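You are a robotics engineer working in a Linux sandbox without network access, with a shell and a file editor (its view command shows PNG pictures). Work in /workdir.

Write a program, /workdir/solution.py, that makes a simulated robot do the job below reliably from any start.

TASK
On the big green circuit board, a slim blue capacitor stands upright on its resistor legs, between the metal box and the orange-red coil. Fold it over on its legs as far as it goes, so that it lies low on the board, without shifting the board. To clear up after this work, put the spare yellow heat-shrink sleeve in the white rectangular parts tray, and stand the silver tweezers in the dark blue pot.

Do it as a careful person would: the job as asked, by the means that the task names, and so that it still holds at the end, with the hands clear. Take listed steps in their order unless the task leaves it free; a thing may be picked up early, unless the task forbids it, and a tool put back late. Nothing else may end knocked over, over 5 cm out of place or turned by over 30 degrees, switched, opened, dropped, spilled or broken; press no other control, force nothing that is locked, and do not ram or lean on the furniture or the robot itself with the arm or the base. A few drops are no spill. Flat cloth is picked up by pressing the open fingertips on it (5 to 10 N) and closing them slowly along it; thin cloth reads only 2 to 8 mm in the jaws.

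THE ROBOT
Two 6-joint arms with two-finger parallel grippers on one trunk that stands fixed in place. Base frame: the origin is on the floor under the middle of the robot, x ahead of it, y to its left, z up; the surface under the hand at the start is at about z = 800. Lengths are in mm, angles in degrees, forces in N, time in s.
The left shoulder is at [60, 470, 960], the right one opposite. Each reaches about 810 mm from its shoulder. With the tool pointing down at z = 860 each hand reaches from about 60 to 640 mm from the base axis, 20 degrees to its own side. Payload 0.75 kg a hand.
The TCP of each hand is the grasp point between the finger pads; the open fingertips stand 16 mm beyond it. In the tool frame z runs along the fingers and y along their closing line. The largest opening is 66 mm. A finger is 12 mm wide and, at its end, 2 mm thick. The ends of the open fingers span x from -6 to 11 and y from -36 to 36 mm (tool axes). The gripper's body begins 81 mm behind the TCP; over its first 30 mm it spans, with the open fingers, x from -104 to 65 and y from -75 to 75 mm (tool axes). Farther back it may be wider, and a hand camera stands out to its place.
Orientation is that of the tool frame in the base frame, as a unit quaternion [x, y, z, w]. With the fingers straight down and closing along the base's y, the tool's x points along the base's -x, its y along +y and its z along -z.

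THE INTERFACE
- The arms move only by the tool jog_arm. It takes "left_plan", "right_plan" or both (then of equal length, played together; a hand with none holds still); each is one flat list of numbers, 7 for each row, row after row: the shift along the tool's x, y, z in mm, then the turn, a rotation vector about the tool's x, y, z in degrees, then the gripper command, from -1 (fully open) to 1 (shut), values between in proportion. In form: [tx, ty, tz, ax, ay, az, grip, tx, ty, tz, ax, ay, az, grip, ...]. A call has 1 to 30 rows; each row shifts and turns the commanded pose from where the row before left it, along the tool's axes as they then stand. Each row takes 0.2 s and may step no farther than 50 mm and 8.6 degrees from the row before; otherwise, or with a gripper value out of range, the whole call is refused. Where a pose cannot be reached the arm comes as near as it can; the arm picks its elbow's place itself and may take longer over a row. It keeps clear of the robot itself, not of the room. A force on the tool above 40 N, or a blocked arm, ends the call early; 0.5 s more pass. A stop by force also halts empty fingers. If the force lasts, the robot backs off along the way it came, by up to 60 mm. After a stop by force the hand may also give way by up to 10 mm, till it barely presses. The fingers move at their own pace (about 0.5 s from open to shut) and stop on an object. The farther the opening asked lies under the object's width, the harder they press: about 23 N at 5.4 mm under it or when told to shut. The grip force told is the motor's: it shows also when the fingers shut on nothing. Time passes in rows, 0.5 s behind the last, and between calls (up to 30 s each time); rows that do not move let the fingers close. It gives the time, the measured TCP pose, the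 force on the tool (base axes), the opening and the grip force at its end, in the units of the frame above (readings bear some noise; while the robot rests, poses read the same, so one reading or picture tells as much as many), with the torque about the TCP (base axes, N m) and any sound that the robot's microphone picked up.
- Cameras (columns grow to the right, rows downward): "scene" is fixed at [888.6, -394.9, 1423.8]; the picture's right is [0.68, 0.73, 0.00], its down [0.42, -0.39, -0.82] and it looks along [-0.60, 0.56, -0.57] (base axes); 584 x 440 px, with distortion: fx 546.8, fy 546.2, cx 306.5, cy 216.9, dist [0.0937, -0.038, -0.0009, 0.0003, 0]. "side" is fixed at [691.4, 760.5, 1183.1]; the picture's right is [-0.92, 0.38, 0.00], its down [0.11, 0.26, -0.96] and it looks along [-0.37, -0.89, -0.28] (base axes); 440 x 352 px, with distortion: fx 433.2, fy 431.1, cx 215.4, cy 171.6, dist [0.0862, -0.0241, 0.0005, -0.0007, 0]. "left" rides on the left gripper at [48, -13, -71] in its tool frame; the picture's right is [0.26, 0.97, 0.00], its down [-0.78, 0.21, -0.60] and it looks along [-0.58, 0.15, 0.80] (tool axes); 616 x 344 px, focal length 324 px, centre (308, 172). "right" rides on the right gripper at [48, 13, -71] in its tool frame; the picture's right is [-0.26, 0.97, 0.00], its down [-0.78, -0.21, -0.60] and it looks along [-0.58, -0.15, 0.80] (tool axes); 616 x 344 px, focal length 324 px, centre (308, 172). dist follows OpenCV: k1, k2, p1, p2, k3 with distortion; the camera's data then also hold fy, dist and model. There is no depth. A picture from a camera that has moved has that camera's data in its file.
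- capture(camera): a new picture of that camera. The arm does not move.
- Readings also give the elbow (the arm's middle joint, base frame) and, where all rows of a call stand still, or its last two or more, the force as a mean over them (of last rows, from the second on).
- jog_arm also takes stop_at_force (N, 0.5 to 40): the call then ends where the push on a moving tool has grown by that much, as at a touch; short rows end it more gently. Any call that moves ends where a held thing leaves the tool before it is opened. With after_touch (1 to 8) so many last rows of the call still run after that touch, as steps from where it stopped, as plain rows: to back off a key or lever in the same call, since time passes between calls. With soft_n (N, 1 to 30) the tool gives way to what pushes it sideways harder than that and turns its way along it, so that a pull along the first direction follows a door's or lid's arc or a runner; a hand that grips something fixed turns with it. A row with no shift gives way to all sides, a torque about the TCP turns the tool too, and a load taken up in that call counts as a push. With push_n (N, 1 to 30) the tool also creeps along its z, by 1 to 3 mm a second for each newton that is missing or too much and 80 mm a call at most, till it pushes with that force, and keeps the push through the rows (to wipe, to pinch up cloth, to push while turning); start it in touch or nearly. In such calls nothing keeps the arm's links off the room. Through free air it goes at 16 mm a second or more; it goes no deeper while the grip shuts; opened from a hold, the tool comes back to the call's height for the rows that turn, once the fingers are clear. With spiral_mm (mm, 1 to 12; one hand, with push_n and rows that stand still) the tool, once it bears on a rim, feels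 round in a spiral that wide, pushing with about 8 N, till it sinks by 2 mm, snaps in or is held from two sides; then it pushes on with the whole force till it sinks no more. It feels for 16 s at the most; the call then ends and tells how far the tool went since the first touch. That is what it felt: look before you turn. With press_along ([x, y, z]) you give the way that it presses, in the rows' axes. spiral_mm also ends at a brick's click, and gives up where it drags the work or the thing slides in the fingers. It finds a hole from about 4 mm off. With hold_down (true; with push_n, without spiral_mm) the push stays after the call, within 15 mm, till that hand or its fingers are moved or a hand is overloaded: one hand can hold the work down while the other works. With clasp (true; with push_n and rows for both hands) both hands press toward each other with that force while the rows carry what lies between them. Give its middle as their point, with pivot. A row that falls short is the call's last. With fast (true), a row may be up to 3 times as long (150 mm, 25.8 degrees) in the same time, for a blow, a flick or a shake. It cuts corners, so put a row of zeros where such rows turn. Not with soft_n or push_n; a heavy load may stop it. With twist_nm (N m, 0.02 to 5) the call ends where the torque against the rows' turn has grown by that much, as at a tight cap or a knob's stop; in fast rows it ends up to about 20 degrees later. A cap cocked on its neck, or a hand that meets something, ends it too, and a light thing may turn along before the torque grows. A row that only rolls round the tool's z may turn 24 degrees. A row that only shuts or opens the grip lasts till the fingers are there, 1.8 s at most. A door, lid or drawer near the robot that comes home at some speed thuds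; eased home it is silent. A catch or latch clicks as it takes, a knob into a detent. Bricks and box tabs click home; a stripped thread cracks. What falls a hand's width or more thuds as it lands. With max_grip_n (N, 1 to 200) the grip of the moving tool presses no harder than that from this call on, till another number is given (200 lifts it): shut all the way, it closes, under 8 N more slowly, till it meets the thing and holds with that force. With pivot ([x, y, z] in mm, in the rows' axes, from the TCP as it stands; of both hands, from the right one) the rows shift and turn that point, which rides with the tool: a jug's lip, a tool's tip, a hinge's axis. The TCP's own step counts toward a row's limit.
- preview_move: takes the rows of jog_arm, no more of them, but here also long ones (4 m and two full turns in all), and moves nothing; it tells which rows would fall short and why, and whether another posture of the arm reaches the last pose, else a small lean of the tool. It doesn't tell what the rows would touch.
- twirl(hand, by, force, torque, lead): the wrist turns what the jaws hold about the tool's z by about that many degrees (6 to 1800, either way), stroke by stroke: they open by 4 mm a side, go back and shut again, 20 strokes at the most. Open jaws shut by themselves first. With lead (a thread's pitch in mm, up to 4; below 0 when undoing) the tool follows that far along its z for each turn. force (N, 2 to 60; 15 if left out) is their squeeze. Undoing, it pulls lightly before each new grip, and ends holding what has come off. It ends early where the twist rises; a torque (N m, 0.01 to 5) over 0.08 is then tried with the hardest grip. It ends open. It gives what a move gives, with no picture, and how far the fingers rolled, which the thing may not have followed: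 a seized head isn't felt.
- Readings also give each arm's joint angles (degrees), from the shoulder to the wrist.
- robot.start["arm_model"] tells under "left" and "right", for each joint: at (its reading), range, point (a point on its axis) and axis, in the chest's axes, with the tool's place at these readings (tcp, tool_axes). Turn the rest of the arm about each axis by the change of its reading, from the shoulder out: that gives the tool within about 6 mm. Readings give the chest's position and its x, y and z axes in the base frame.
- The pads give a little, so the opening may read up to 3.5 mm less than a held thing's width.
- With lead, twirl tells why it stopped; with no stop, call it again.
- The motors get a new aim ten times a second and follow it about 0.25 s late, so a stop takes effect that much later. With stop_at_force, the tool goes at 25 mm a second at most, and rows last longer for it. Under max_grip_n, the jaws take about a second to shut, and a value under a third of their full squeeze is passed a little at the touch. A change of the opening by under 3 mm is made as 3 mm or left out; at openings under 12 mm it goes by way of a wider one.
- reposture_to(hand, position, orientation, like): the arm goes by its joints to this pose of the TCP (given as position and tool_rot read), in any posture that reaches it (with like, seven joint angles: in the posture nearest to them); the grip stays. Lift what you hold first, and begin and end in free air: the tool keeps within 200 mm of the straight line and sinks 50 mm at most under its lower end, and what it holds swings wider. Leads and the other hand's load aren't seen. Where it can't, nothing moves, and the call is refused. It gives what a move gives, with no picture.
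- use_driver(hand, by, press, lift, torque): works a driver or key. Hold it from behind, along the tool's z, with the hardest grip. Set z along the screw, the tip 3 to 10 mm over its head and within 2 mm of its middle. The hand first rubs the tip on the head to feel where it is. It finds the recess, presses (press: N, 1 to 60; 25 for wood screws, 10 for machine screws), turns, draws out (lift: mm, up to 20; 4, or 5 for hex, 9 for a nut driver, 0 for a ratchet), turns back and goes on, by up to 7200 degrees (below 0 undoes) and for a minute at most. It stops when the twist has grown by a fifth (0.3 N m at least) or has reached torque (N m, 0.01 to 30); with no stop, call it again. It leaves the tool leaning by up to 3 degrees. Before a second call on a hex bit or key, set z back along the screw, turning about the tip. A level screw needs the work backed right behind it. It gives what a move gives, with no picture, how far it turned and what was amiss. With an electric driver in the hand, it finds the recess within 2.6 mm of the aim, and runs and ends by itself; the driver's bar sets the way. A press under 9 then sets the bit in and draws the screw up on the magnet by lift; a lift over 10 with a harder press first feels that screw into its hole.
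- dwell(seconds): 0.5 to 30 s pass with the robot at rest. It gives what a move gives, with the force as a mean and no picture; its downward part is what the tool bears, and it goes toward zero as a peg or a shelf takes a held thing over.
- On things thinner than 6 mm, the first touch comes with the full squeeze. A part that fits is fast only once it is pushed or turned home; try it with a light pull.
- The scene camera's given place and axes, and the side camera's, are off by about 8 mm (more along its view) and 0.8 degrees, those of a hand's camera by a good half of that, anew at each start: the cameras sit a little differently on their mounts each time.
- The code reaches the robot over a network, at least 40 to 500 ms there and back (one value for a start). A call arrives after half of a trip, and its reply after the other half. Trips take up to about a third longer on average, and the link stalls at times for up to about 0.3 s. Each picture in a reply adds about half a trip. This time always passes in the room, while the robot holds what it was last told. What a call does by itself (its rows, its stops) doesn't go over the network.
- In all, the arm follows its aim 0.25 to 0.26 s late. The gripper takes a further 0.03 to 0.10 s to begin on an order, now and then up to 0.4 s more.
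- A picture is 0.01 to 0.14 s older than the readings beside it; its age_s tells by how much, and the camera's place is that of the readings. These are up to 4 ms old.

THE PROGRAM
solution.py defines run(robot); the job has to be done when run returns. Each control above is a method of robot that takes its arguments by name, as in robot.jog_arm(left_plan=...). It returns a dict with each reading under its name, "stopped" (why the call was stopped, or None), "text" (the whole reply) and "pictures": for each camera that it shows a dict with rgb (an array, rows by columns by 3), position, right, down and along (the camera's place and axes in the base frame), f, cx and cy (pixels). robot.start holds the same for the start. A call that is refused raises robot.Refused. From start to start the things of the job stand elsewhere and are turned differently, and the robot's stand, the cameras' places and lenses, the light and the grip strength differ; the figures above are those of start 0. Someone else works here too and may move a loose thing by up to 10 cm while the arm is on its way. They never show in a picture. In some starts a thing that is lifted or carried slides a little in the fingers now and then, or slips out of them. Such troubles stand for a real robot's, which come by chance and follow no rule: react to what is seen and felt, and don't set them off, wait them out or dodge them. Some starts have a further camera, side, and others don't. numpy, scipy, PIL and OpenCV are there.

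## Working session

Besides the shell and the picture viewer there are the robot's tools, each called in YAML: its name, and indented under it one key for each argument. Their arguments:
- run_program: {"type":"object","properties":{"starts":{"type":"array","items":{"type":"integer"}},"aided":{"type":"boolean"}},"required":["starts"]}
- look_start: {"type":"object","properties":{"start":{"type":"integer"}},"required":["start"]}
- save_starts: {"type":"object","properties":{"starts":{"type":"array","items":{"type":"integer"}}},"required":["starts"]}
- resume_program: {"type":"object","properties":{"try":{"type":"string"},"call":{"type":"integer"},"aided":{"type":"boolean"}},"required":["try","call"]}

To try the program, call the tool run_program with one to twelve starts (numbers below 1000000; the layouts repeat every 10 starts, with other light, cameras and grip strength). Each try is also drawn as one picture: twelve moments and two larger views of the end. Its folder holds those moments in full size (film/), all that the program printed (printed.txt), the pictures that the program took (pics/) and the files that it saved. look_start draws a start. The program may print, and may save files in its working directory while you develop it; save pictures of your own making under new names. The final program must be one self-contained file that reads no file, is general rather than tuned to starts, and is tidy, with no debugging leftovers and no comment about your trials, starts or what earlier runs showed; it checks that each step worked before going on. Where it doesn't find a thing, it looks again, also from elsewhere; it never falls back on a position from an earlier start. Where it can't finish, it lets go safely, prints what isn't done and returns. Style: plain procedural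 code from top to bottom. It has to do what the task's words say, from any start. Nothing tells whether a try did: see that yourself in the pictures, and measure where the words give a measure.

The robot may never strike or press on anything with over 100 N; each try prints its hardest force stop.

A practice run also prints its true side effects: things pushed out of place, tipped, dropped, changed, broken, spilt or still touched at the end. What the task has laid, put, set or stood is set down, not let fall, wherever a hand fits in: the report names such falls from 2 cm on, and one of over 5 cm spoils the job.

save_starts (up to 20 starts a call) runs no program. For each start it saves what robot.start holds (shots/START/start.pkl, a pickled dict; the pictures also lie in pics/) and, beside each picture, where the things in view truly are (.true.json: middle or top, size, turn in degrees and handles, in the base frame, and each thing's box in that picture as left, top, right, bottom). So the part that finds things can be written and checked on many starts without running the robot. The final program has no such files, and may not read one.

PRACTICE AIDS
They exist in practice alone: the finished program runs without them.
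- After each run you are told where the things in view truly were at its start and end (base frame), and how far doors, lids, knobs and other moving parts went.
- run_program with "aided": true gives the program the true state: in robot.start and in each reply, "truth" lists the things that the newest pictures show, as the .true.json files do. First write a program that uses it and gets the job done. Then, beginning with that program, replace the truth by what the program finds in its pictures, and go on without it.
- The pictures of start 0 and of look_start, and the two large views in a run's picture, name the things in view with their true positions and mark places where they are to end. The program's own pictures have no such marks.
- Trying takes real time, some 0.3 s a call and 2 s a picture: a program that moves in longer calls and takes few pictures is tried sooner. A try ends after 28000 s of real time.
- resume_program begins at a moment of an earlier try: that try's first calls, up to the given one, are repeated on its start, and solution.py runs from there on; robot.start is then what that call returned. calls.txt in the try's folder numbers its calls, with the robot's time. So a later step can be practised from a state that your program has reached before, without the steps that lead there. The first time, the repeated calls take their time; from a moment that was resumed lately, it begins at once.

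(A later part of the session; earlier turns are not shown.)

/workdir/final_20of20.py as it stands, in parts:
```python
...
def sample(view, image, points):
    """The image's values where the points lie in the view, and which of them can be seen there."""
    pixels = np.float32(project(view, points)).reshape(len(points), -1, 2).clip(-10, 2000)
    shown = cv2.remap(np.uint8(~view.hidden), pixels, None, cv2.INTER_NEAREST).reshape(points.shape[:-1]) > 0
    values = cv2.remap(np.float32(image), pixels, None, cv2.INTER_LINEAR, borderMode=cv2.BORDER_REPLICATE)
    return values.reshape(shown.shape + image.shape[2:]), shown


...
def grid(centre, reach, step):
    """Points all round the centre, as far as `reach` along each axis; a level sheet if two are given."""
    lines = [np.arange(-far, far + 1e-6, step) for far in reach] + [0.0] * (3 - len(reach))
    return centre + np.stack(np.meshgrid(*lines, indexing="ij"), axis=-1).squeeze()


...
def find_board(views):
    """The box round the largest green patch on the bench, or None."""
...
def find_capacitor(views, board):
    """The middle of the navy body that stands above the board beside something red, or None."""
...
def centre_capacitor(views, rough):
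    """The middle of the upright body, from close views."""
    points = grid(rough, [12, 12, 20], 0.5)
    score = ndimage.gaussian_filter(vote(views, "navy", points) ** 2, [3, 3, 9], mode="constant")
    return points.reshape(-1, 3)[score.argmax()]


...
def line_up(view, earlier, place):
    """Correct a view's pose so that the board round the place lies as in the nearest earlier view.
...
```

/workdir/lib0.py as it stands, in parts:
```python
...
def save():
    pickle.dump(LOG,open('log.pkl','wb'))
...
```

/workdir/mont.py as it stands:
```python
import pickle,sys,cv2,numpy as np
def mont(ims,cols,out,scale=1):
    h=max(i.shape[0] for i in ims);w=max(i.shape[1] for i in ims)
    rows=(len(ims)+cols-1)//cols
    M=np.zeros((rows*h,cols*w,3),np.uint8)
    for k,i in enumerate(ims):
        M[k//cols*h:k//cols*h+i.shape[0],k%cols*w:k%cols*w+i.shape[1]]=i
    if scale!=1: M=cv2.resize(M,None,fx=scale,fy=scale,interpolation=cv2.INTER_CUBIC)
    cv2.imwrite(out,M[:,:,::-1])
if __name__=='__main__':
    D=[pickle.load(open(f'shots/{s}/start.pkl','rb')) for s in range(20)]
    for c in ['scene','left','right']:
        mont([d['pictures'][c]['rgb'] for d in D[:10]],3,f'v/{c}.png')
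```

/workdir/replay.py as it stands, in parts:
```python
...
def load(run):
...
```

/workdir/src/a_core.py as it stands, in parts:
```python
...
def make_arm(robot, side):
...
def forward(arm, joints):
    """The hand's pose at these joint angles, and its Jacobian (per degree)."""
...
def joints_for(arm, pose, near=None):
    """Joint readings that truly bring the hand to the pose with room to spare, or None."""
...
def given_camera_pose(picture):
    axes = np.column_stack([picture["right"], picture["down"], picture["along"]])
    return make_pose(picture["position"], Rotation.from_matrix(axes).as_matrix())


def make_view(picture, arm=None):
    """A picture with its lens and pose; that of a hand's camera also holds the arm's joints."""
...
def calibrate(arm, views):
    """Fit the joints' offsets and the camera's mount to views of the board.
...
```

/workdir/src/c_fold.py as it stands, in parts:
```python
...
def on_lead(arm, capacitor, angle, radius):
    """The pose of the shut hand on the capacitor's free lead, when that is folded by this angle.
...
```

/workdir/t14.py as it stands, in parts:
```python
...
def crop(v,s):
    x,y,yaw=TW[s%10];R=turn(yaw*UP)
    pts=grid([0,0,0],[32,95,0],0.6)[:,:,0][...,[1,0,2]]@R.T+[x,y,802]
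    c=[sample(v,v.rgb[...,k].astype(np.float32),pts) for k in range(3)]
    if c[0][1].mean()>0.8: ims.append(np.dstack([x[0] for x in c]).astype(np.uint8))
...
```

resume_program:
  try: "067_start522"
  call: 106
  aided: true

```text
start 522: the program ran to its end; ended at 276 s after 3 calls; force stops 0; side effects: main board is still touched; picture: runs/073_start522/film.png
truly, at the start (base frame, mm): upright blue capacitor middle [663.0, 111.0, 824.0], turned to -0.0 degrees (shut 0.0, open 68.0); wide heat-shrink sleeve middle [410.0, 220.0, 803.0], turned -90.0 degrees; white parts tray top [380.0, 100.0, 803.0], turned -90.0 degrees; curved tweezers middle [403.0, -45.0, 801.0], turned 18.0 degrees; tool pot middle [406.0, -245.0, 840.0], turned -177.0 degrees; tweezers leaf middle [404.0, -45.0, 805.0], turned to 5.0 degrees (shut 5.0, open 0.0); cement resistor middle [362.0, 100.0, 806.0], turned -96.0 degrees; cement resistor middle [386.0, 100.0, 806.0], turned -82.0 degrees; white parts tray middle [380.0, 100.0, 807.0], turned -90.0 degrees; two-amp ceramic fuse middle [410.0, 86.0, 806.0], turned -70.0 degrees; wide heat-shrink sleeve middle [534.0, -122.0, 805.0], turned -80.0 degrees; one-amp ceramic fuse middle [416.0, 116.0, 806.0], turned -90.0 degrees; thin heat-shrink sleeve middle [538.0, -52.0, 803.0], turned -70.0 degrees; solid-core audio wire middle [580.0, -172.0, 803.0], turned -90.0 degrees; processor chip middle [599.0, -42.0, 811.0], turned -90.0 degrees; test cartridge middle [546.0, -290.0, 809.0], turned -90.0 degrees
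truly, at the end (base frame, mm): upright blue capacitor middle [678.0, 110.0, 815.0], turned to 61.4 degrees (shut 0.0, open 68.0); wide heat-shrink sleeve middle [410.0, 220.0, 803.0], turned -90.0 degrees; white parts tray top [380.0, 100.0, 803.0], turned -90.0 degrees; curved tweezers middle [403.0, -45.0, 801.0], turned 18.0 degrees; tool pot middle [406.0, -245.0, 840.0], turned -177.0 degrees; processor chip middle [598.0, -43.0, 811.0], turned -90.0 degrees; thin heat-shrink sleeve middle [537.0, -53.0, 803.0], turned -70.0 degrees; board power switch middle [611.0, -95.0, 816.0], slid to 0.2 (shut 0.0, open 6.0); wide heat-shrink sleeve middle [533.0, -123.0, 805.0], turned -80.0 degrees; console circuit board middle [641.0, 28.0, 819.0], turned -90.0 degrees; video chip middle [608.0, 121.0, 811.0], turned -90.0 degrees; reset button middle [647.0, -95.0, 814.0], slid to -0.0 (shut 0.0, open 2.0); ram two memory chip middle [648.0, 14.0, 811.0], turned -90.0 degrees; blue bench mat middle [674.0, -31.0, 801.0], turned -90.0 degrees; ram one memory chip middle [667.0, 14.0, 811.0], turned -90.0 degrees; barrel plug middle [669.0, -151.0, 807.0], turned -90.0 degrees
truly, parts that move: upright blue capacitor turns from 0 (shut) to 68 (open) degrees: -0 at the start, -0 to 61.4 on the way, 61.4 at the end; tweezers leaf turns from 5 (shut) to 0 (open) degrees: 5 at the start, 5 to 5 on the way, 5 at the end; board power switch slides from 0 (shut) to 6 (open) mm: 0.2 at the start, 0.2 to 0.2 on the way, 0.2 at the end; reset button slides from 0 (shut) to 2 (open) mm: -0 at the start, -0 to -0 on the way, -0 at the end; fume fan switch slides from 0 (shut) to 12 (open) mm: 0 at the start, 0 to 0 on the way, 0 at the end
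left tip [700.4 113.8 825.3] z [ 65. -18. -74.] F [9.3, -6.5, 16.8] q [32.6, 64.8, 0.0, 34.4, -17.3, 40.9, -52.7] 0.0 None
right tip [572.2 -36.6 813.1] z [ 38.  31. -87.] F [16.3, 13.8, 17.4] q [40.5, 54.5, 0.0, 51.6, -1.3, 44.6, -0.3] 0.0 None
upright blue {'centre': [678.0, 110.0, 815.0], 'axis': [0.0, 1.0, 0.0], 'pivot': [662.0, 106.0, 806.0], 'now': 61.4}
processor chip {'centre': [598.0, -43.0, 811.0], 'yaw': -90.0}
video chip {'centre': [608.0, 121.0, 811.0], 'yaw': -90.0}
board power {'centre': [611.0, -95.0, 816.0], 'axis': [1.0, 0.0, 0.0], 'now': 0.2}
```

View /workdir/hold4.png

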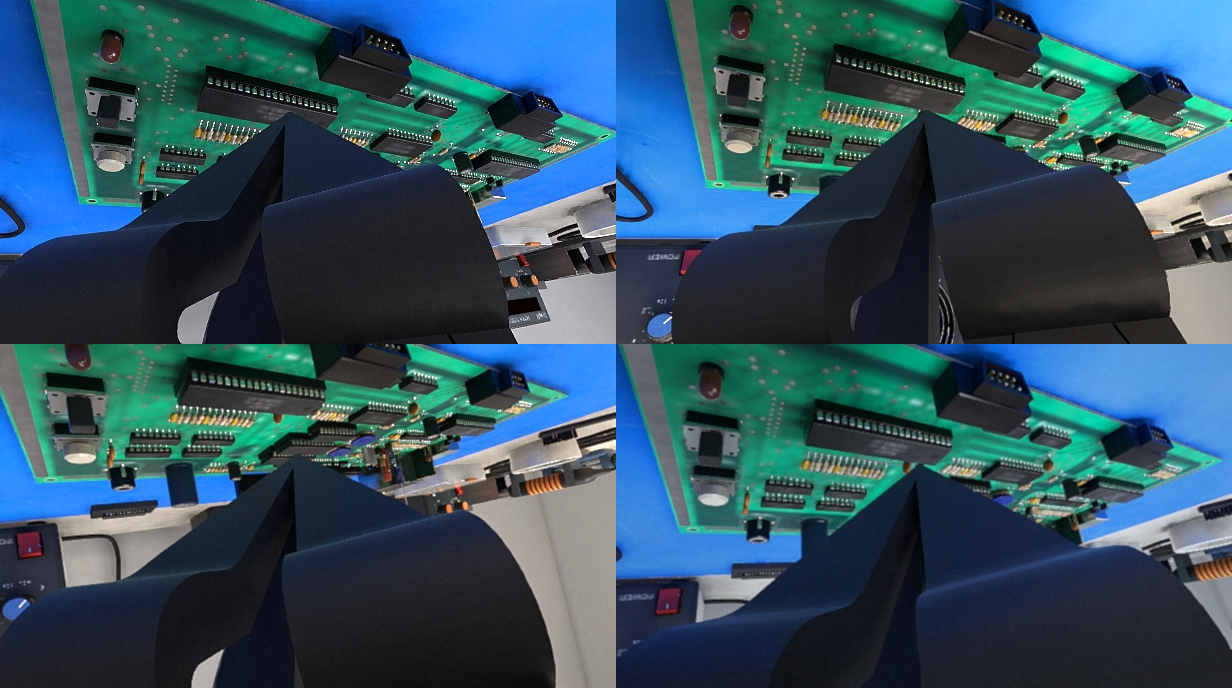

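```bash
cd /workdir && ls runs/071_start522/pics runs/071_start522/film && cat > endpush.py <<'EOF'
import pickle,sys,glob,numpy as np
from scipy.spatial.transform import Rotation as R
np.set_printoptions(precision=1,suppress=True,linewidth=220)
def tip(r,s): return np.array(r[s+'_position'])+R.from_quat(r[s+'_tool_rot']).as_matrix()@[2.5,0,16.5]
for d in sorted(sum([glob.glob('runs/%s_*'%p) for p in sys.argv[1:]],[])):
    try: LOG,NOTES=pickle.load(open(d+'/log.pkl','rb'))
    except Exception: continue
    J=[(k,kw,r) for k,(n,kw,r) in enumerate(LOG) if n=='jog_arm']
    ang=[n for n in NOTES if n[1]=='angle']
    for (k0,kw0,r0),(k,kw,r) in zip(J,J[1:]):
        if 'right_plan' in kw0 and 'left_plan' in kw and r['left_opening']<1 and r['right_opening']<1 and tip(r,'left')[2]<840 and tip(r,'right')[2]<830:
            a=[n for n in ang if n[0]>k][:1]
            print(d[5:],k,'L0',tip(r0,'left'),'L',tip(r,'left'),'F',np.array(r['left_contact_force']),np.array(r['left_joint angles'])[[1,3,4,5]],'R',tip(r0,'right'),'dR',tip(r,'right')-tip(r0,'right'),a and a[0][2:],'STOP' if r['stopped'] else '')
EOF
python endpush.py 047 048 049 050 051 052 053 054 055 056 057 068 | cut -c1-260
```

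```text
runs/071_start522/film:
00_0s.png
01_11s.png
02_29s.png
03_37s.png
04_53s.png
05_59s.png
06_85s.png
07_90s.png
08_103s.png
09_109s.png
10_121s.png
11_121s.png

runs/071_start522/pics:
066_scene.json
066_scene.png
067_left.json
067_left.png
068_right.json
068_right.png
048_start32 49 L0 [652.4 114.8 847.6] L [692.8 109.5 816.3] F [ 21.  -15.3  14.3] [ 64.2  37.2 -17.7  39.4] R [572.3 -37.7 812.4] dR [-0.3 -0.5 -0.1] (np.float64(68.0), (68.0, [663.0, 106.0])) 
050_start16 54 L0 [651.8 165.9 847.4] L [693.9 160.8 818.8] F [ 2.2 -1.8 13.6] [ 58.3  46.7 -14.8  38.8] R [577.6  -5.1 811.6] dR [-0.1 -0.1 -0.2] (np.float64(69.0), (68.0, [663.0, 157.0])) 
050_start32 56 L0 [652.3 114.4 847.7] L [692.3 109.5 816.3] F [ 13.9 -10.9  13.7] [ 64.2  37.1 -17.5  39.7] R [567.1 -40.2 812.1] dR [-0.5 -0.5 -0.2] (np.float64(67.5), (68.0, [662.0, 106.0])) 
053_start3052 51 L0 [650.9 114.7 850. ] L [691.3 110.3 817.1] F [ 14.8 -10.5  14.7] [ 64.   37.1 -17.   40.1] R [569.7 -36.6 813. ] dR [-0.8 -0.5  0.1] (np.float64(66.5), (65.5, [662.0, 107.0])) 
055_start3052 59 L0 [650.3 110.9 850.5] L [698.6 114.6 829.5] F [-6.1  4.2 18.5] [ 63.7  36.  -18.   40.5] R [558.6 -43.3 809. ] dR [ 0.  -0.1 -0.2] (np.float64(23.0), (21.5, [679.0, 102.0])) 
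055_start32 49 L0 [652.8 115.6 849.6] L [692.5 109.3 816. ] F [-9.5  6.5 13.7] [ 64.5  36.5 -17.   40.1] R [574.2 -41.4 812.7] dR [-0.5 -0.6 -0.2] (np.float64(68.0), (68.0, [662.0, 106.0])) 
055_start40 48 L0 [652.5 164.4 854.7] L [695.4 164.5 821.7] F [ 3.1 -1.9 13. ] [57.7 47.  -9.9 38.4] R [572.9  -0.4 812.2] dR [-0.2 -0.2 -0.2] (np.float64(67.0), (68.0, [663.0, 157.0])) 
055_start44 49 L0 [655.6 208.4 851.6] L [696.6 206.7 825.6] F [ 21.2 -10.4  14.6] [55.8 48.1 -5.6 43.6] R [576.   49.9 808.2] dR [-0.2 -0.4 -0.2] (np.float64(68.5), (68.0, [663.0, 207.0])) 
055_start47 49 L0 [652.1 108.9 849.9] L [689.8  99.  818.2] F [ 6.5 -6.  12.8] [ 64.5  37.  -21.4  38.8] R [572.1 -47.1 807.9] dR [-0.4 -0.5 -0.2] (np.float64(68.0), (68.0, [662.0, 106.0])) 
055_start8057 49 L0 [650.4 107.2 848.4] L [689.2  99.8 817.7] F [-14.4  10.5  12.2] [ 64.9  35.8 -20.   40.3] R [573.4 -48.8 807.6] dR [-0.4 -0.3 -0.1] (np.float64(67.5), (68.0, [663.0, 107.0])) 
056_start16 48 L0 [653.5 164.7 846.3] L [694.6 160.7 818.9] F [ 6.5 -2.7 14.3] [ 58.5  46.3 -14.8  39. ] R [581.5  -4.  812.2] dR [-0.5 -0.6 -0.3] (np.float64(67.0), (68.0, [663.0, 156.0])) 
056_start3052 50 L0 [648.9 117.  846.2] L [691.5 110.7 817.8] F [14.2 -9.8 17.5] [ 64.1  36.8 -17.1  40.7] R [565.9 -39.3 812.1] dR [-0.8 -0.7 -0.3] (np.float64(65.5), (64.3, [662.0, 107.0])) 
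056_start32 49 L0 [652.2 116.4 844.5] L [692.6 109.5 816.4] F [-4.2  4.3 11.9] [ 64.2  36.9 -17.2  39.8] R [571.4 -38.  812.1] dR [-0.2 -0.2 -0.1] (np.float64(69.0), (68.0, [663.0, 107.0])) 
056_start52 49 L0 [653.  114.3 850.6] L [693. 110. 816.] F [-6.4  3.8 13.6] [ 64.8  35.7 -17.1  40.9] R [569.4 -36.7 813.1] dR [-0.5 -0.4 -0.4] (np.float64(69.0), (68.0, [663.0, 107.0])) 
056_start57 49 L0 [652.1 108.3 848.2] L [689.1  99.4 817.9] F [ 18.7 -13.1  13.9] [ 64.5  36.8 -21.2  39.3] R [571.6 -44.7 808.1] dR [-0.7 -0.4 -0.3] (np.float64(68.0), (68.0, [647.0, 109.0])) 
056_start62 49 L0 [652.3 113.5 846.6] L [693.9 108.2 816.7] F [ 6.2 -4.5 14. ] [ 64.   37.8 -17.7  38.2] R [569.9 -36.3 812.7] dR [-0.3 -0.4 -0.3] (np.float64(68.0), (68.0, [662.0, 106.0])) 
056_start67 49 L0 [650.6 110.  848. ] L [688.7  99.6 818.2] F [ 17.6 -13.4  14.7] [ 64.4  36.9 -20.7  39.5] R [575.1 -49.4 807.9] dR [-0.5 -0.5 -0.2] (np.float64(69.0), (68.0, [662.0, 106.0])) 
056_start72 49 L0 [655.  114.3 847.2] L [695.5 108.8 817.2] F [-16.3  11.9  16. ] [ 64.5  36.8 -18.4  38.8] R [570.9 -37.  813.1] dR [-0.1 -0.4 -0.3] (np.float64(67.0), (68.0, [663.0, 106.0])) 
057_start13 48 L0 [653.8 166.3 847.6] L [696.6 163.6 817.5] F [-8.4  6.3 14.4] [ 59.9  43.2 -14.1  41.8] R [567.5  14.9 814.8] dR [-0.5 -0.4 -0.3] (np.float64(67.5), (68.0, [663.0, 157.0])) 
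057_start3052 50 L0 [652.  113.4 850.9] L [691.5 110.4 816.9] F [-13.1   9.8  12.7] [ 64.6  35.7 -16.9  41.5] R [568.7 -37.1 812.8] dR [-0.7 -0.6  0.1] (np.float64(69.0), (66.9, [662.0, 107.0])) 
057_start40 48 L0 [653.4 165.1 853.6] L [692.3 164.9 820.3] F [ 3.8 -1.3 13.8] [58.  46.2 -9.5 40.4] R [579.5  -4.  812.4] dR [-0.5 -0.4 -0.2] (np.float64(66.5), (68.0, [663.0, 157.0])) 
057_start44 49 L0 [654.2 209.3 854.5] L [691.6 206.6 823.3] F [-3.2  0.8 12.2] [56.1 47.3 -5.2 45.9] R [574.1  48.7 807.9] dR [-0.1 -0.1  0. ] (np.float64(67.0), (68.0, [663.0, 207.0])) 
057_start47 49 L0 [652.3 109.6 852.7] L [688.4 100.6 819.2] F [-9.2  8.3 12.6] [ 64.5  36.4 -20.7  40.4] R [571.8 -46.4 808.1] dR [-0.4 -0.2 -0.1] (np.float64(65.5), (65.3, [663.0, 107.0])) 
057_start47 78 L0 [694.1 103.2 832.9] L [688.2  99.6 818.3] F [-1.3  2.8 13.7] [ 64.9  35.7 -21.1  40.9] R [571.5 -47.6 808.1] dR [-0.3 -0.3 -0.1] (np.float64(69.0), (68.0, [662.0, 106.0])) 
057_start57 49 L0 [652.2 109.7 847.6] L [689.3 100.4 818. ] F [-11.9   9.6  12.8] [ 65.5  34.5 -21.2  41.7] R [572.  -46.1 807.9] dR [-0.6 -0.7 -0. ] (np.float64(69.0), (67.9, [663.0, 107.0])) 
057_start8057 49 L0 [650.9 107.7 850.2] L [689.2 100.4 818. ] F [-11.2  10.   14.1] [ 65.3  34.9 -20.5  41.3] R [577.1 -45.1 807.7] dR [-0.5  0.   0.1] (np.float64(69.0), (68.0, [663.0, 107.0])) 
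068_start520 48 L0 [653.1 164.5 855. ] L [695.  163.3 821.7] F [ 5.2 -3.2 10.7] [57.8 46.9 -9.3 38.5] R [579.8  -0.1 812.6] dR [-0.4 -0.5 -0.2] (np.float64(67.5), (68.0, [663.0, 157.0])) 
068_start522 50 L0 [655.  115.5 848.1] L [694.9 109.3 817.4] F [13.2 -9.8 15.1] [ 64.5  36.7 -18.6  39.2] R [570.3 -37.2 812.9] dR [-0.4 -0.3 -0.2] (np.float64(69.0), (68.0, [662.0, 107.0])) 
```

```bash
cd /workdir && python3 -c "
from PIL import Image
a=Image.open('runs/071_start522/pics/066_scene.png').convert('RGB');print(a.size)
b=Image.open('runs/071_start522/pics/067_left.png').convert('RGB');print(b.size)
c=Image.open('runs/071_start522/pics/068_right.png').convert('RGB')
W=Image.new('RGB',(1600,1100))
W.paste(a.crop((120,220,320,370)).resize((800,600),Image.LANCZOS),(0,0))
W.paste(b.resize((800,450),Image.LANCZOS),(800,0))
W.paste(c.resize((800,450),Image.LANCZOS),(800,600))
W.save('v/c522.png')
"; cat runs/071_start522/pics/067_left.json; ls runs/067_start522/pics | grep png | head -40 | tr '\n' ' '
```

```text
(584, 440)
(616, 344)
{"position": [640.7, 175.3, 873.5], "right": [0.7517, 0.2535, 0.6089], "down": [-0.3338, -0.6502, 0.6825], "along": [0.5689, -0.7162, -0.4041], "f": 323.5, "cx": 308.0, "cy": 172.0, "age_s": 0.032}000_left.png 000_right.png 000_scene.png 000_side.png 001_scene.png 002_side.png 007_left.png 009_left.png 012_left.png 014_left.png 017_left.png 019_left.png 022_left.png 025_scene.png 026_side.png 029_right.png 031_right.png 034_right.png 036_right.png 039_scene.png 040_side.png 042_right.png 047_right.png 053_left.png 073_left.png 076_left.png 078_left.png 085_right.png 090_left.png 108_left.png 110_left.png 113_left.png 119_right.png 124_left.png 141_left.png 144_left.png 146_left.png 152_right.png 156_left.png 174_left.png 
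```

View /workdir/v/c522.png

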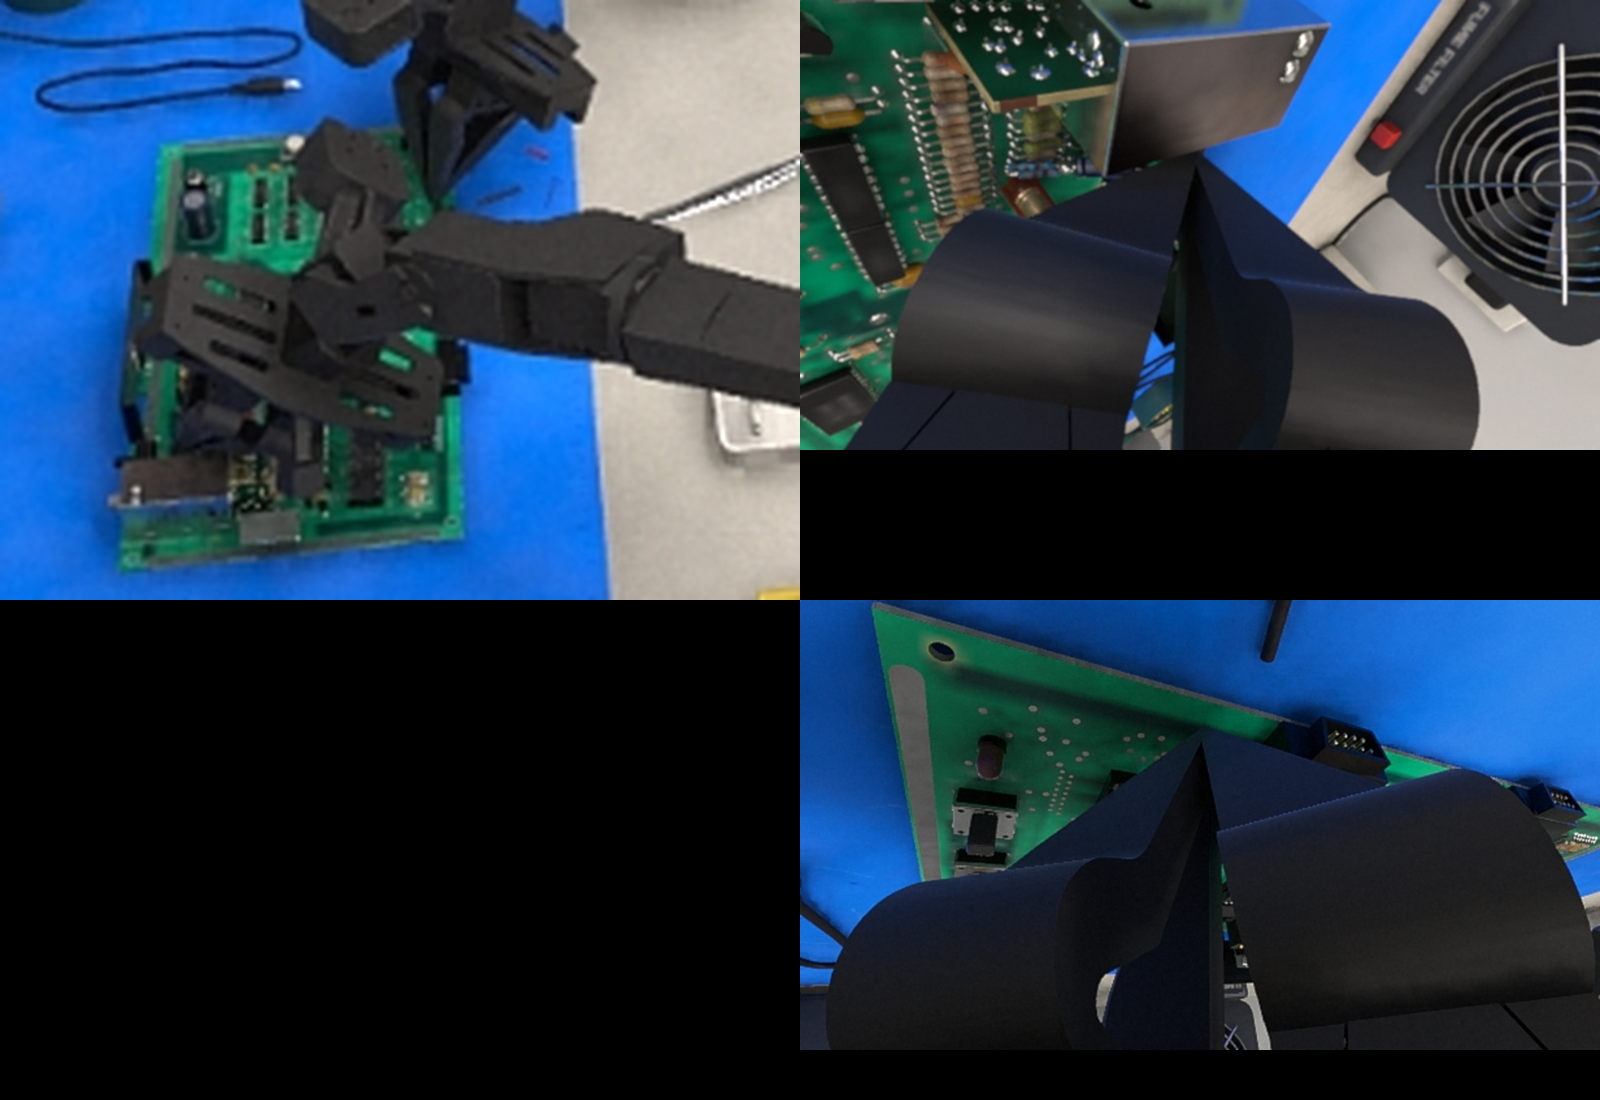

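```bash
cd /workdir && cat > recal.py <<'EOF'
import sys,pickle,json,glob,os,numpy as np,importlib
from PIL import Image
from types import SimpleNamespace as NS
S=importlib.import_module(os.environ.get('MOD','final_v4'))
np.set_printoptions(precision=2,suppress=True,linewidth=220)
def pic(f):
    p=json.load(open(f[:-4]+'.json'));p['rgb']=np.array(Image.open(f).convert('RGB'));return p
def start_of(n):
    for f in ['shots/%d/start.pkl'%n]:
        if os.path.exists(f): return pickle.load(open(f,'rb'))
    return pickle.load(open(glob.glob('runs/*_start%d/log.pkl'%n)[0],'rb'))[0][0][2]
def hand_views(d,side,arm):
    out=[]
    for f in sorted(glob.glob(d+'/pics/*_%s.png'%side))[1:]:
        p=pic(f);pose=S.given_camera_pose(p)@np.linalg.inv(arm.given_mount)
        j=S.joints_for(NS(**{**vars(arm),'offsets':np.zeros(6)}),pose)
        if j is not None: arm.joints=j
        v=S.make_view(p,arm);v.file=f;out.append(v)
    return out
def study(d):
    n=int(d.split('start')[1]);rb=NS(start=start_of(n));a=S.make_arm(rb,'left')
    V=hand_views(d,'left',a)
    views=[a.first_view]+V[:4];close=V[4:7]
    S.calibrate(a,views);o1=a.offsets.copy()
    board=S.find_board(views);rough=S.find_capacitor(views,board)
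    for v in close: v.hidden=a.fingers
    S.calibrate(a,views+close)
    body,board=S.centre_capacitor(close,rough),S.find_board(views+close)
    foot,ahead=body-S.BODY_HEIGHT*S.UP,np.cross(board.along,S.UP)*np.sign(board.along@(body-board.place))
    cap=NS(foot=foot,ahead=ahead,angle=0,aim=rough,views=close)
    return a,V,cap,board,o1
if __name__=='__main__':
  for d in sys.argv[1:]:
    a,V,cap,board,o1=study('runs/'+d)
    v=V[7];v.hidden=a.fingers;v.pose=S.forward(a,v.joints+a.offsets)[0]@a.mount
    shift=S.line_up(v,cap.views,cap.foot+3*S.UP-12*cap.ahead)
    now=NS(foot=cap.foot+shift,ahead=cap.ahead)
    end=S.on_lead(a,now,68,42);j=S.joints_for(a,end)
    print(d,'off',a.offsets,'mount',a.mount[:3,3]-a.given_mount[:3,3],'foot',cap.foot,'ahead',cap.ahead[:2],'shift',shift[:2],'end true',end[:3,3].round(1),'end read',S.forward(a,j)[0][:3,3].round(1),j.round(1))
EOF
python recal.py 067_start522 068_start522 067_start520 068_start520 055_start32 056_start52 056_start3052 057_start47
```

```text
067_start522 off [ 0.   -0.52  0.72  1.26 -1.55  0.03] mount [ 5.91  2.78 -5.55] foot [663.5 106.5 807. ] ahead [ 1.   -0.01] shift [ 0.25 -0.25] end true [702.  108.4 824.6] end read [702.  113.5 820.9] [ 32.8  65.1  35.2 -19.8  39.4 -51.9]
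068_start522 off [ 0.   -0.27  0.1   1.28 -1.13 -0.15] mount [ 5.82  2.8  -5.69] foot [664.5 106.  807.5] ahead [ 1. -0.] shift [0.5 0. ] end true [703.2 108.5 825.1] end read [702.6 113.6 820.9] [ 32.9  65.   35.8 -20.8  38.7 -50.5]
067_start520 off [-0.    0.42 -0.55 -2.8   2.12 -3.06] mount [ 0.62 -2.04 -8.99] foot [660.61 172.48 806.5 ] ahead [1.   0.02] shift [0.  0.5] end true [698.8 176.2 824.1] end read [699.1 167.1 828.2] [ 27.6  57.2  47.4 -11.2  37.7 -53.3]
068_start520 off [-0.    0.31 -0.38 -2.84  1.89 -3.12] mount [ 0.56 -2.11 -8.87] foot [660.92 172.74 807.  ] ahead [1.   0.01] shift [ 0.   -0.25] end true [699.1 175.4 824.6] end read [699.2 166.5 828. ] [ 27.7  57.3  47.2 -11.6  37.8 -53.1]
055_start32 off [ 0.   -0.03  0.29  1.26 -1.34  0.23] mount [-2.   -2.37 -0.79] foot [661.5 106.5 805.5] ahead [ 1. -0.] shift [0. 0.] end true [699.7 109.  823.1] end read [699.7 113.9 822.8] [ 32.9  64.7  35.5 -19.3  40.  -51.8]
056_start52 off [ 0.   -0.26  0.51  1.29 -1.41 -0.17] mount [ 1.55 -0.56 -0.16] foot [662.5 107.  806.5] ahead [ 1. -0.] shift [-0.25  0.25] end true [700.4 109.8 824.1] end read [700.5 114.7 822.4] [ 32.8  64.8  35.4 -19.4  40.  -51.4]
056_start3052 off [-0.    0.12 -0.19  1.2  -0.95  0.27] mount [-4.61  1.77 -6.41] foot [661.5 107.  807. ] ahead [ 1. -0.] shift [0.25 0.25] end true [699.9 109.8 824.6] end read [699.4 114.4 823.5] [ 32.8  64.3  36.  -19.   39.9 -52.1]
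057_start47 off [ 0.   -0.17 -0.16  4.99 -0.52 -1.48] mount [-4.7  -1.29  3.25] foot [653.58  91.07 807.5 ] ahead [ 1.   -0.03] shift [0.  0.5] end true [691.8  92.9 825.1] end read [696.9 103.4 824.7] [ 34.2  64.6  36.1 -23.1  38.8 -50.4]
```

```bash
cd /workdir && python - <<'EOF'
import pickle
LOG,N=pickle.load(open('runs/068_start522/log.pkl','rb'))
seen={}
for n,kw,r in LOG[:45]:
    for t in r.get('truth',[]):
        c=t.get('centre',t.get('top'))
        if 555<c[0]<730 and -110<c[1]<170: seen[(t['name'],tuple(c))]={k:v for k,v in t.items() if k not in('box','name')}
for k,v in sorted(seen.items()): print(k[0],v)
EOF
python3 -c "
from PIL import Image
W=Image.new('RGB',(1848,1032))
for i,n in enumerate(['017','019','022','073']):
    W.paste(Image.open('/workdir/runs/067_start522/pics/%s_left.png'%n).convert('RGB').resize((924,516),Image.LANCZOS),(924*(i%2),516*(i//2)))
W.save('/workdir/v/c522b.png')"
```

```text
blue bench mat {'centre': [675.0, -30.0, 801.0], 'size': [640.0, 360.0, 2.0], 'yaw': -90.0, 'tilt': 0, 'foot_top_z': [800.0, 802.0]}
board power switch {'centre': [612.0, -94.0, 816.0], 'moves': 'slides', 'axis': [1.0, 0.0, 0.0], 'now': 0.0, 'shut_open': [0.0, 6.0]}
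bus buffer chip {'centre': [629.0, 19.0, 811.0], 'size': [27.0, 8.0, 3.0], 'yaw': -90.0, 'tilt': 0, 'foot_top_z': [810.0, 813.0]}
bus buffer chip {'centre': [629.0, 20.0, 811.0], 'size': [27.0, 8.0, 3.0], 'yaw': -90.0, 'tilt': 0, 'foot_top_z': [810.0, 813.0]}
channel switch {'centre': [726.0, 110.0, 810.0], 'moves': 'slides', 'axis': [0.0, 1.0, 0.0], 'now': 0.0, 'shut_open': [0.0, 5.0]}
console circuit board {'centre': [643.0, 29.0, 819.0], 'size': [282.0, 172.0, 33.0], 'yaw': -90.0, 'tilt': 0, 'foot_top_z': [802.0, 835.0]}
hue trimmer wheel {'centre': [658.0, 49.0, 810.0], 'moves': 'turns', 'axis': [0.0, 0.0, -1.0], 'pivot': [658.0, 49.0, 809.0], 'now': -0.0, 'shut_open': [-130.0, 130.0]}
phase trimmer wheel {'centre': [636.0, 50.0, 810.0], 'moves': 'turns', 'axis': [0.0, 0.0, -1.0], 'pivot': [636.0, 50.0, 809.0], 'now': 0.0, 'shut_open': [-130.0, 130.0]}
processor chip {'centre': [599.0, -42.0, 811.0], 'size': [52.0, 15.0, 3.0], 'yaw': -90.0, 'tilt': 0, 'foot_top_z': [810.0, 813.0]}
ram one memory chip {'centre': [669.0, 15.0, 811.0], 'size': [34.0, 15.0, 3.0], 'yaw': -90.0, 'tilt': 0, 'foot_top_z': [810.0, 813.0]}
ram two memory chip {'centre': [649.0, 15.0, 811.0], 'size': [34.0, 14.0, 3.0], 'yaw': -90.0, 'tilt': 0, 'foot_top_z': [810.0, 813.0]}
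ram two memory chip {'centre': [649.0, 16.0, 811.0], 'size': [34.0, 14.0, 3.0], 'yaw': -90.0, 'tilt': 0, 'foot_top_z': [810.0, 813.0]}
reset button {'centre': [649.0, -94.0, 814.0], 'moves': 'slides', 'axis': [0.0, 0.0, -1.0], 'now': -0.0, 'shut_open': [0.0, 2.0]}
upright blue capacitor {'centre': [663.0, 111.0, 824.0], 'handles': [[663.0, 112.0, 828.0]], 'moves': 'turns', 'axis': [0.0, 1.0, 0.0], 'pivot': [663.0, 107.0, 806.0], 'now': -0.0, 'shut_open': [0.0, 68.0]}
video chip {'centre': [609.0, 122.0, 811.0], 'size': [52.0, 15.0, 3.0], 'yaw': -90.0, 'tilt': 0, 'foot_top_z': [810.0, 813.0]}
```

View /workdir/v/c522b.png

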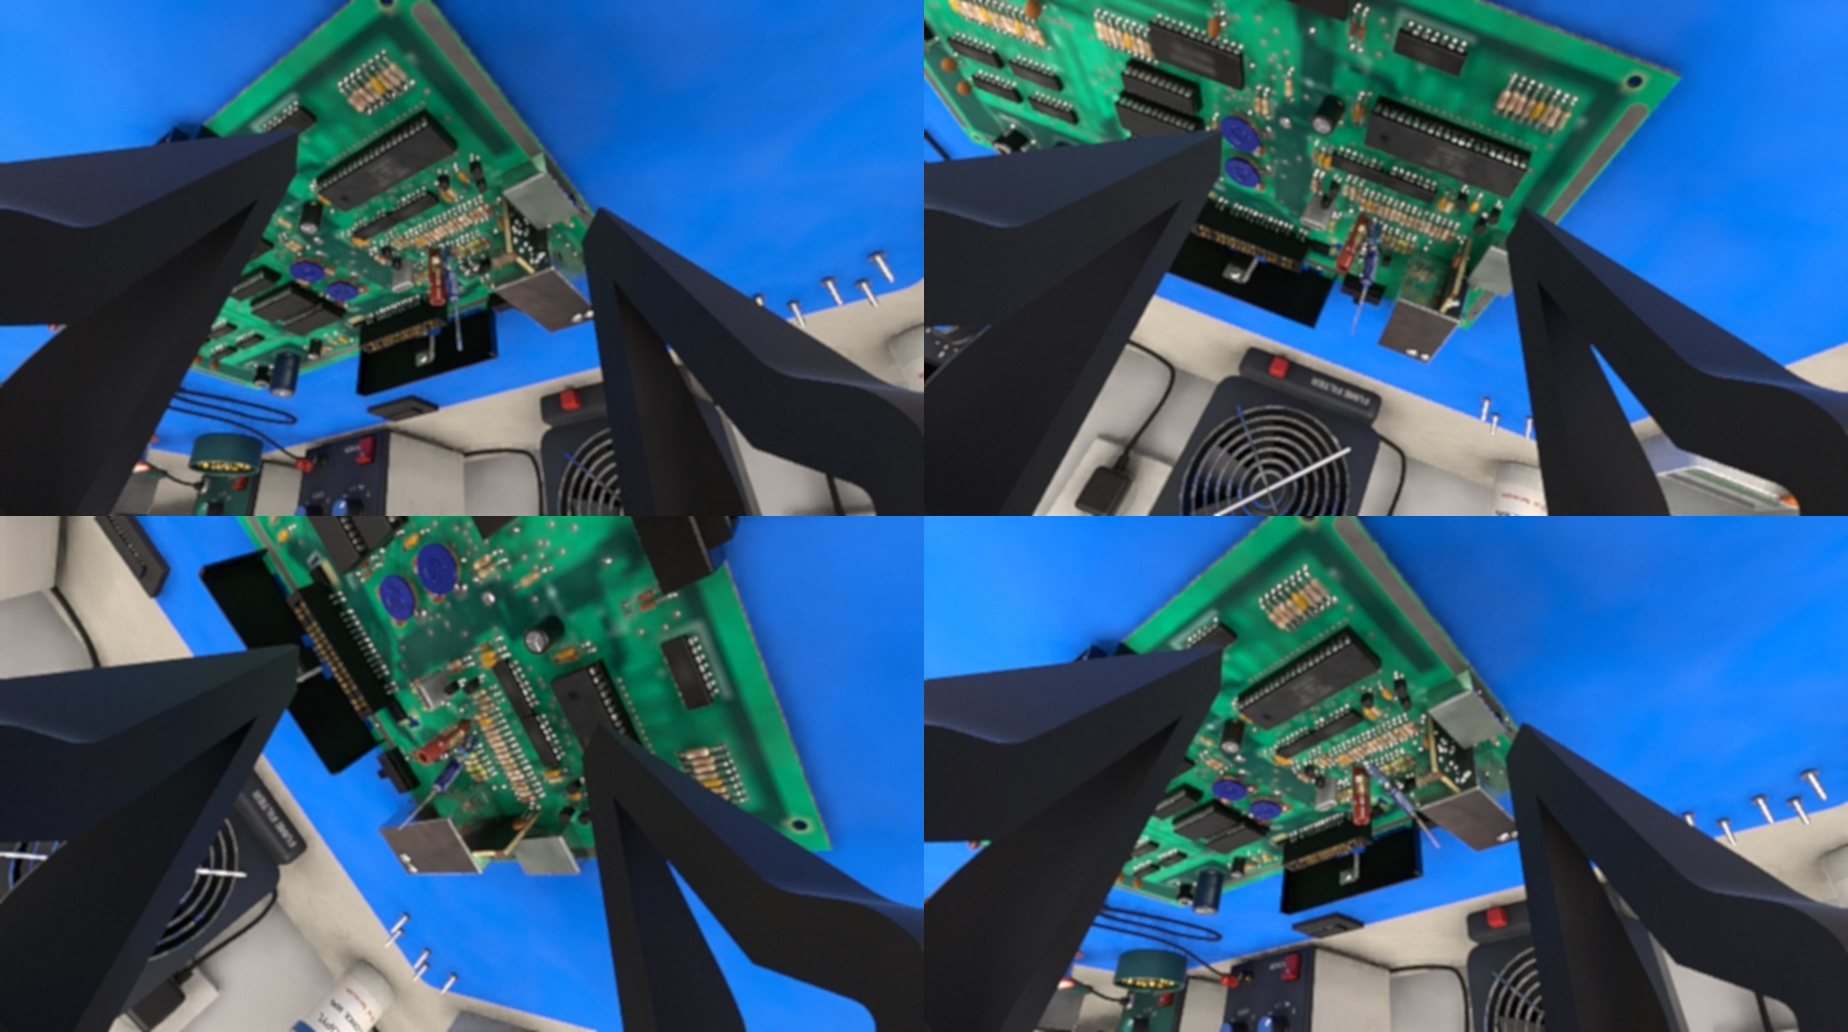

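```bash
cd /workdir && cat > rect.py <<'EOF'
from recal import *
import cv2
a,V,cap,board,o1=study('runs/'+sys.argv[1])
side=np.cross(S.UP,cap.ahead)
ims=[]
for z in (29.0,0.0):
  for v in cap.views:
    g=S.grid(np.zeros(3),[45,45],0.15)[::-1,::-1]
    P=cap.foot+(g[...,0:1]+25)*cap.ahead+g[...,1:2]*side+z*S.UP
    im=np.uint8(S.sample(v,v.rgb,P)[0]).copy()
    for u in range(-20,71,10):
        r=int((70-u)/0.15);cv2.line(im,(0,r),(600,r),(255,255,0),1);cv2.putText(im,str(u),(2,r-2),0,0.45,(255,255,255),1)
    for w in range(-40,41,10):
        c=int((45-w)/0.15);cv2.line(im,(c,0),(c,600),(255,255,0),1);cv2.putText(im,str(w),(c+2,12),0,0.45,(255,255,255),1)
    ims.append(im)
from mont import mont
mont(ims,3,'v/rect.png')
print(cap.foot,board)
EOF
python rect.py 068_start522
```

```text
[664.5 106.  807.5] namespace(place=array([648. ,  21. , 805.5]), along=array([0., 1., 0.]), length=273.99993896484375, width=163.99996948242188)
```

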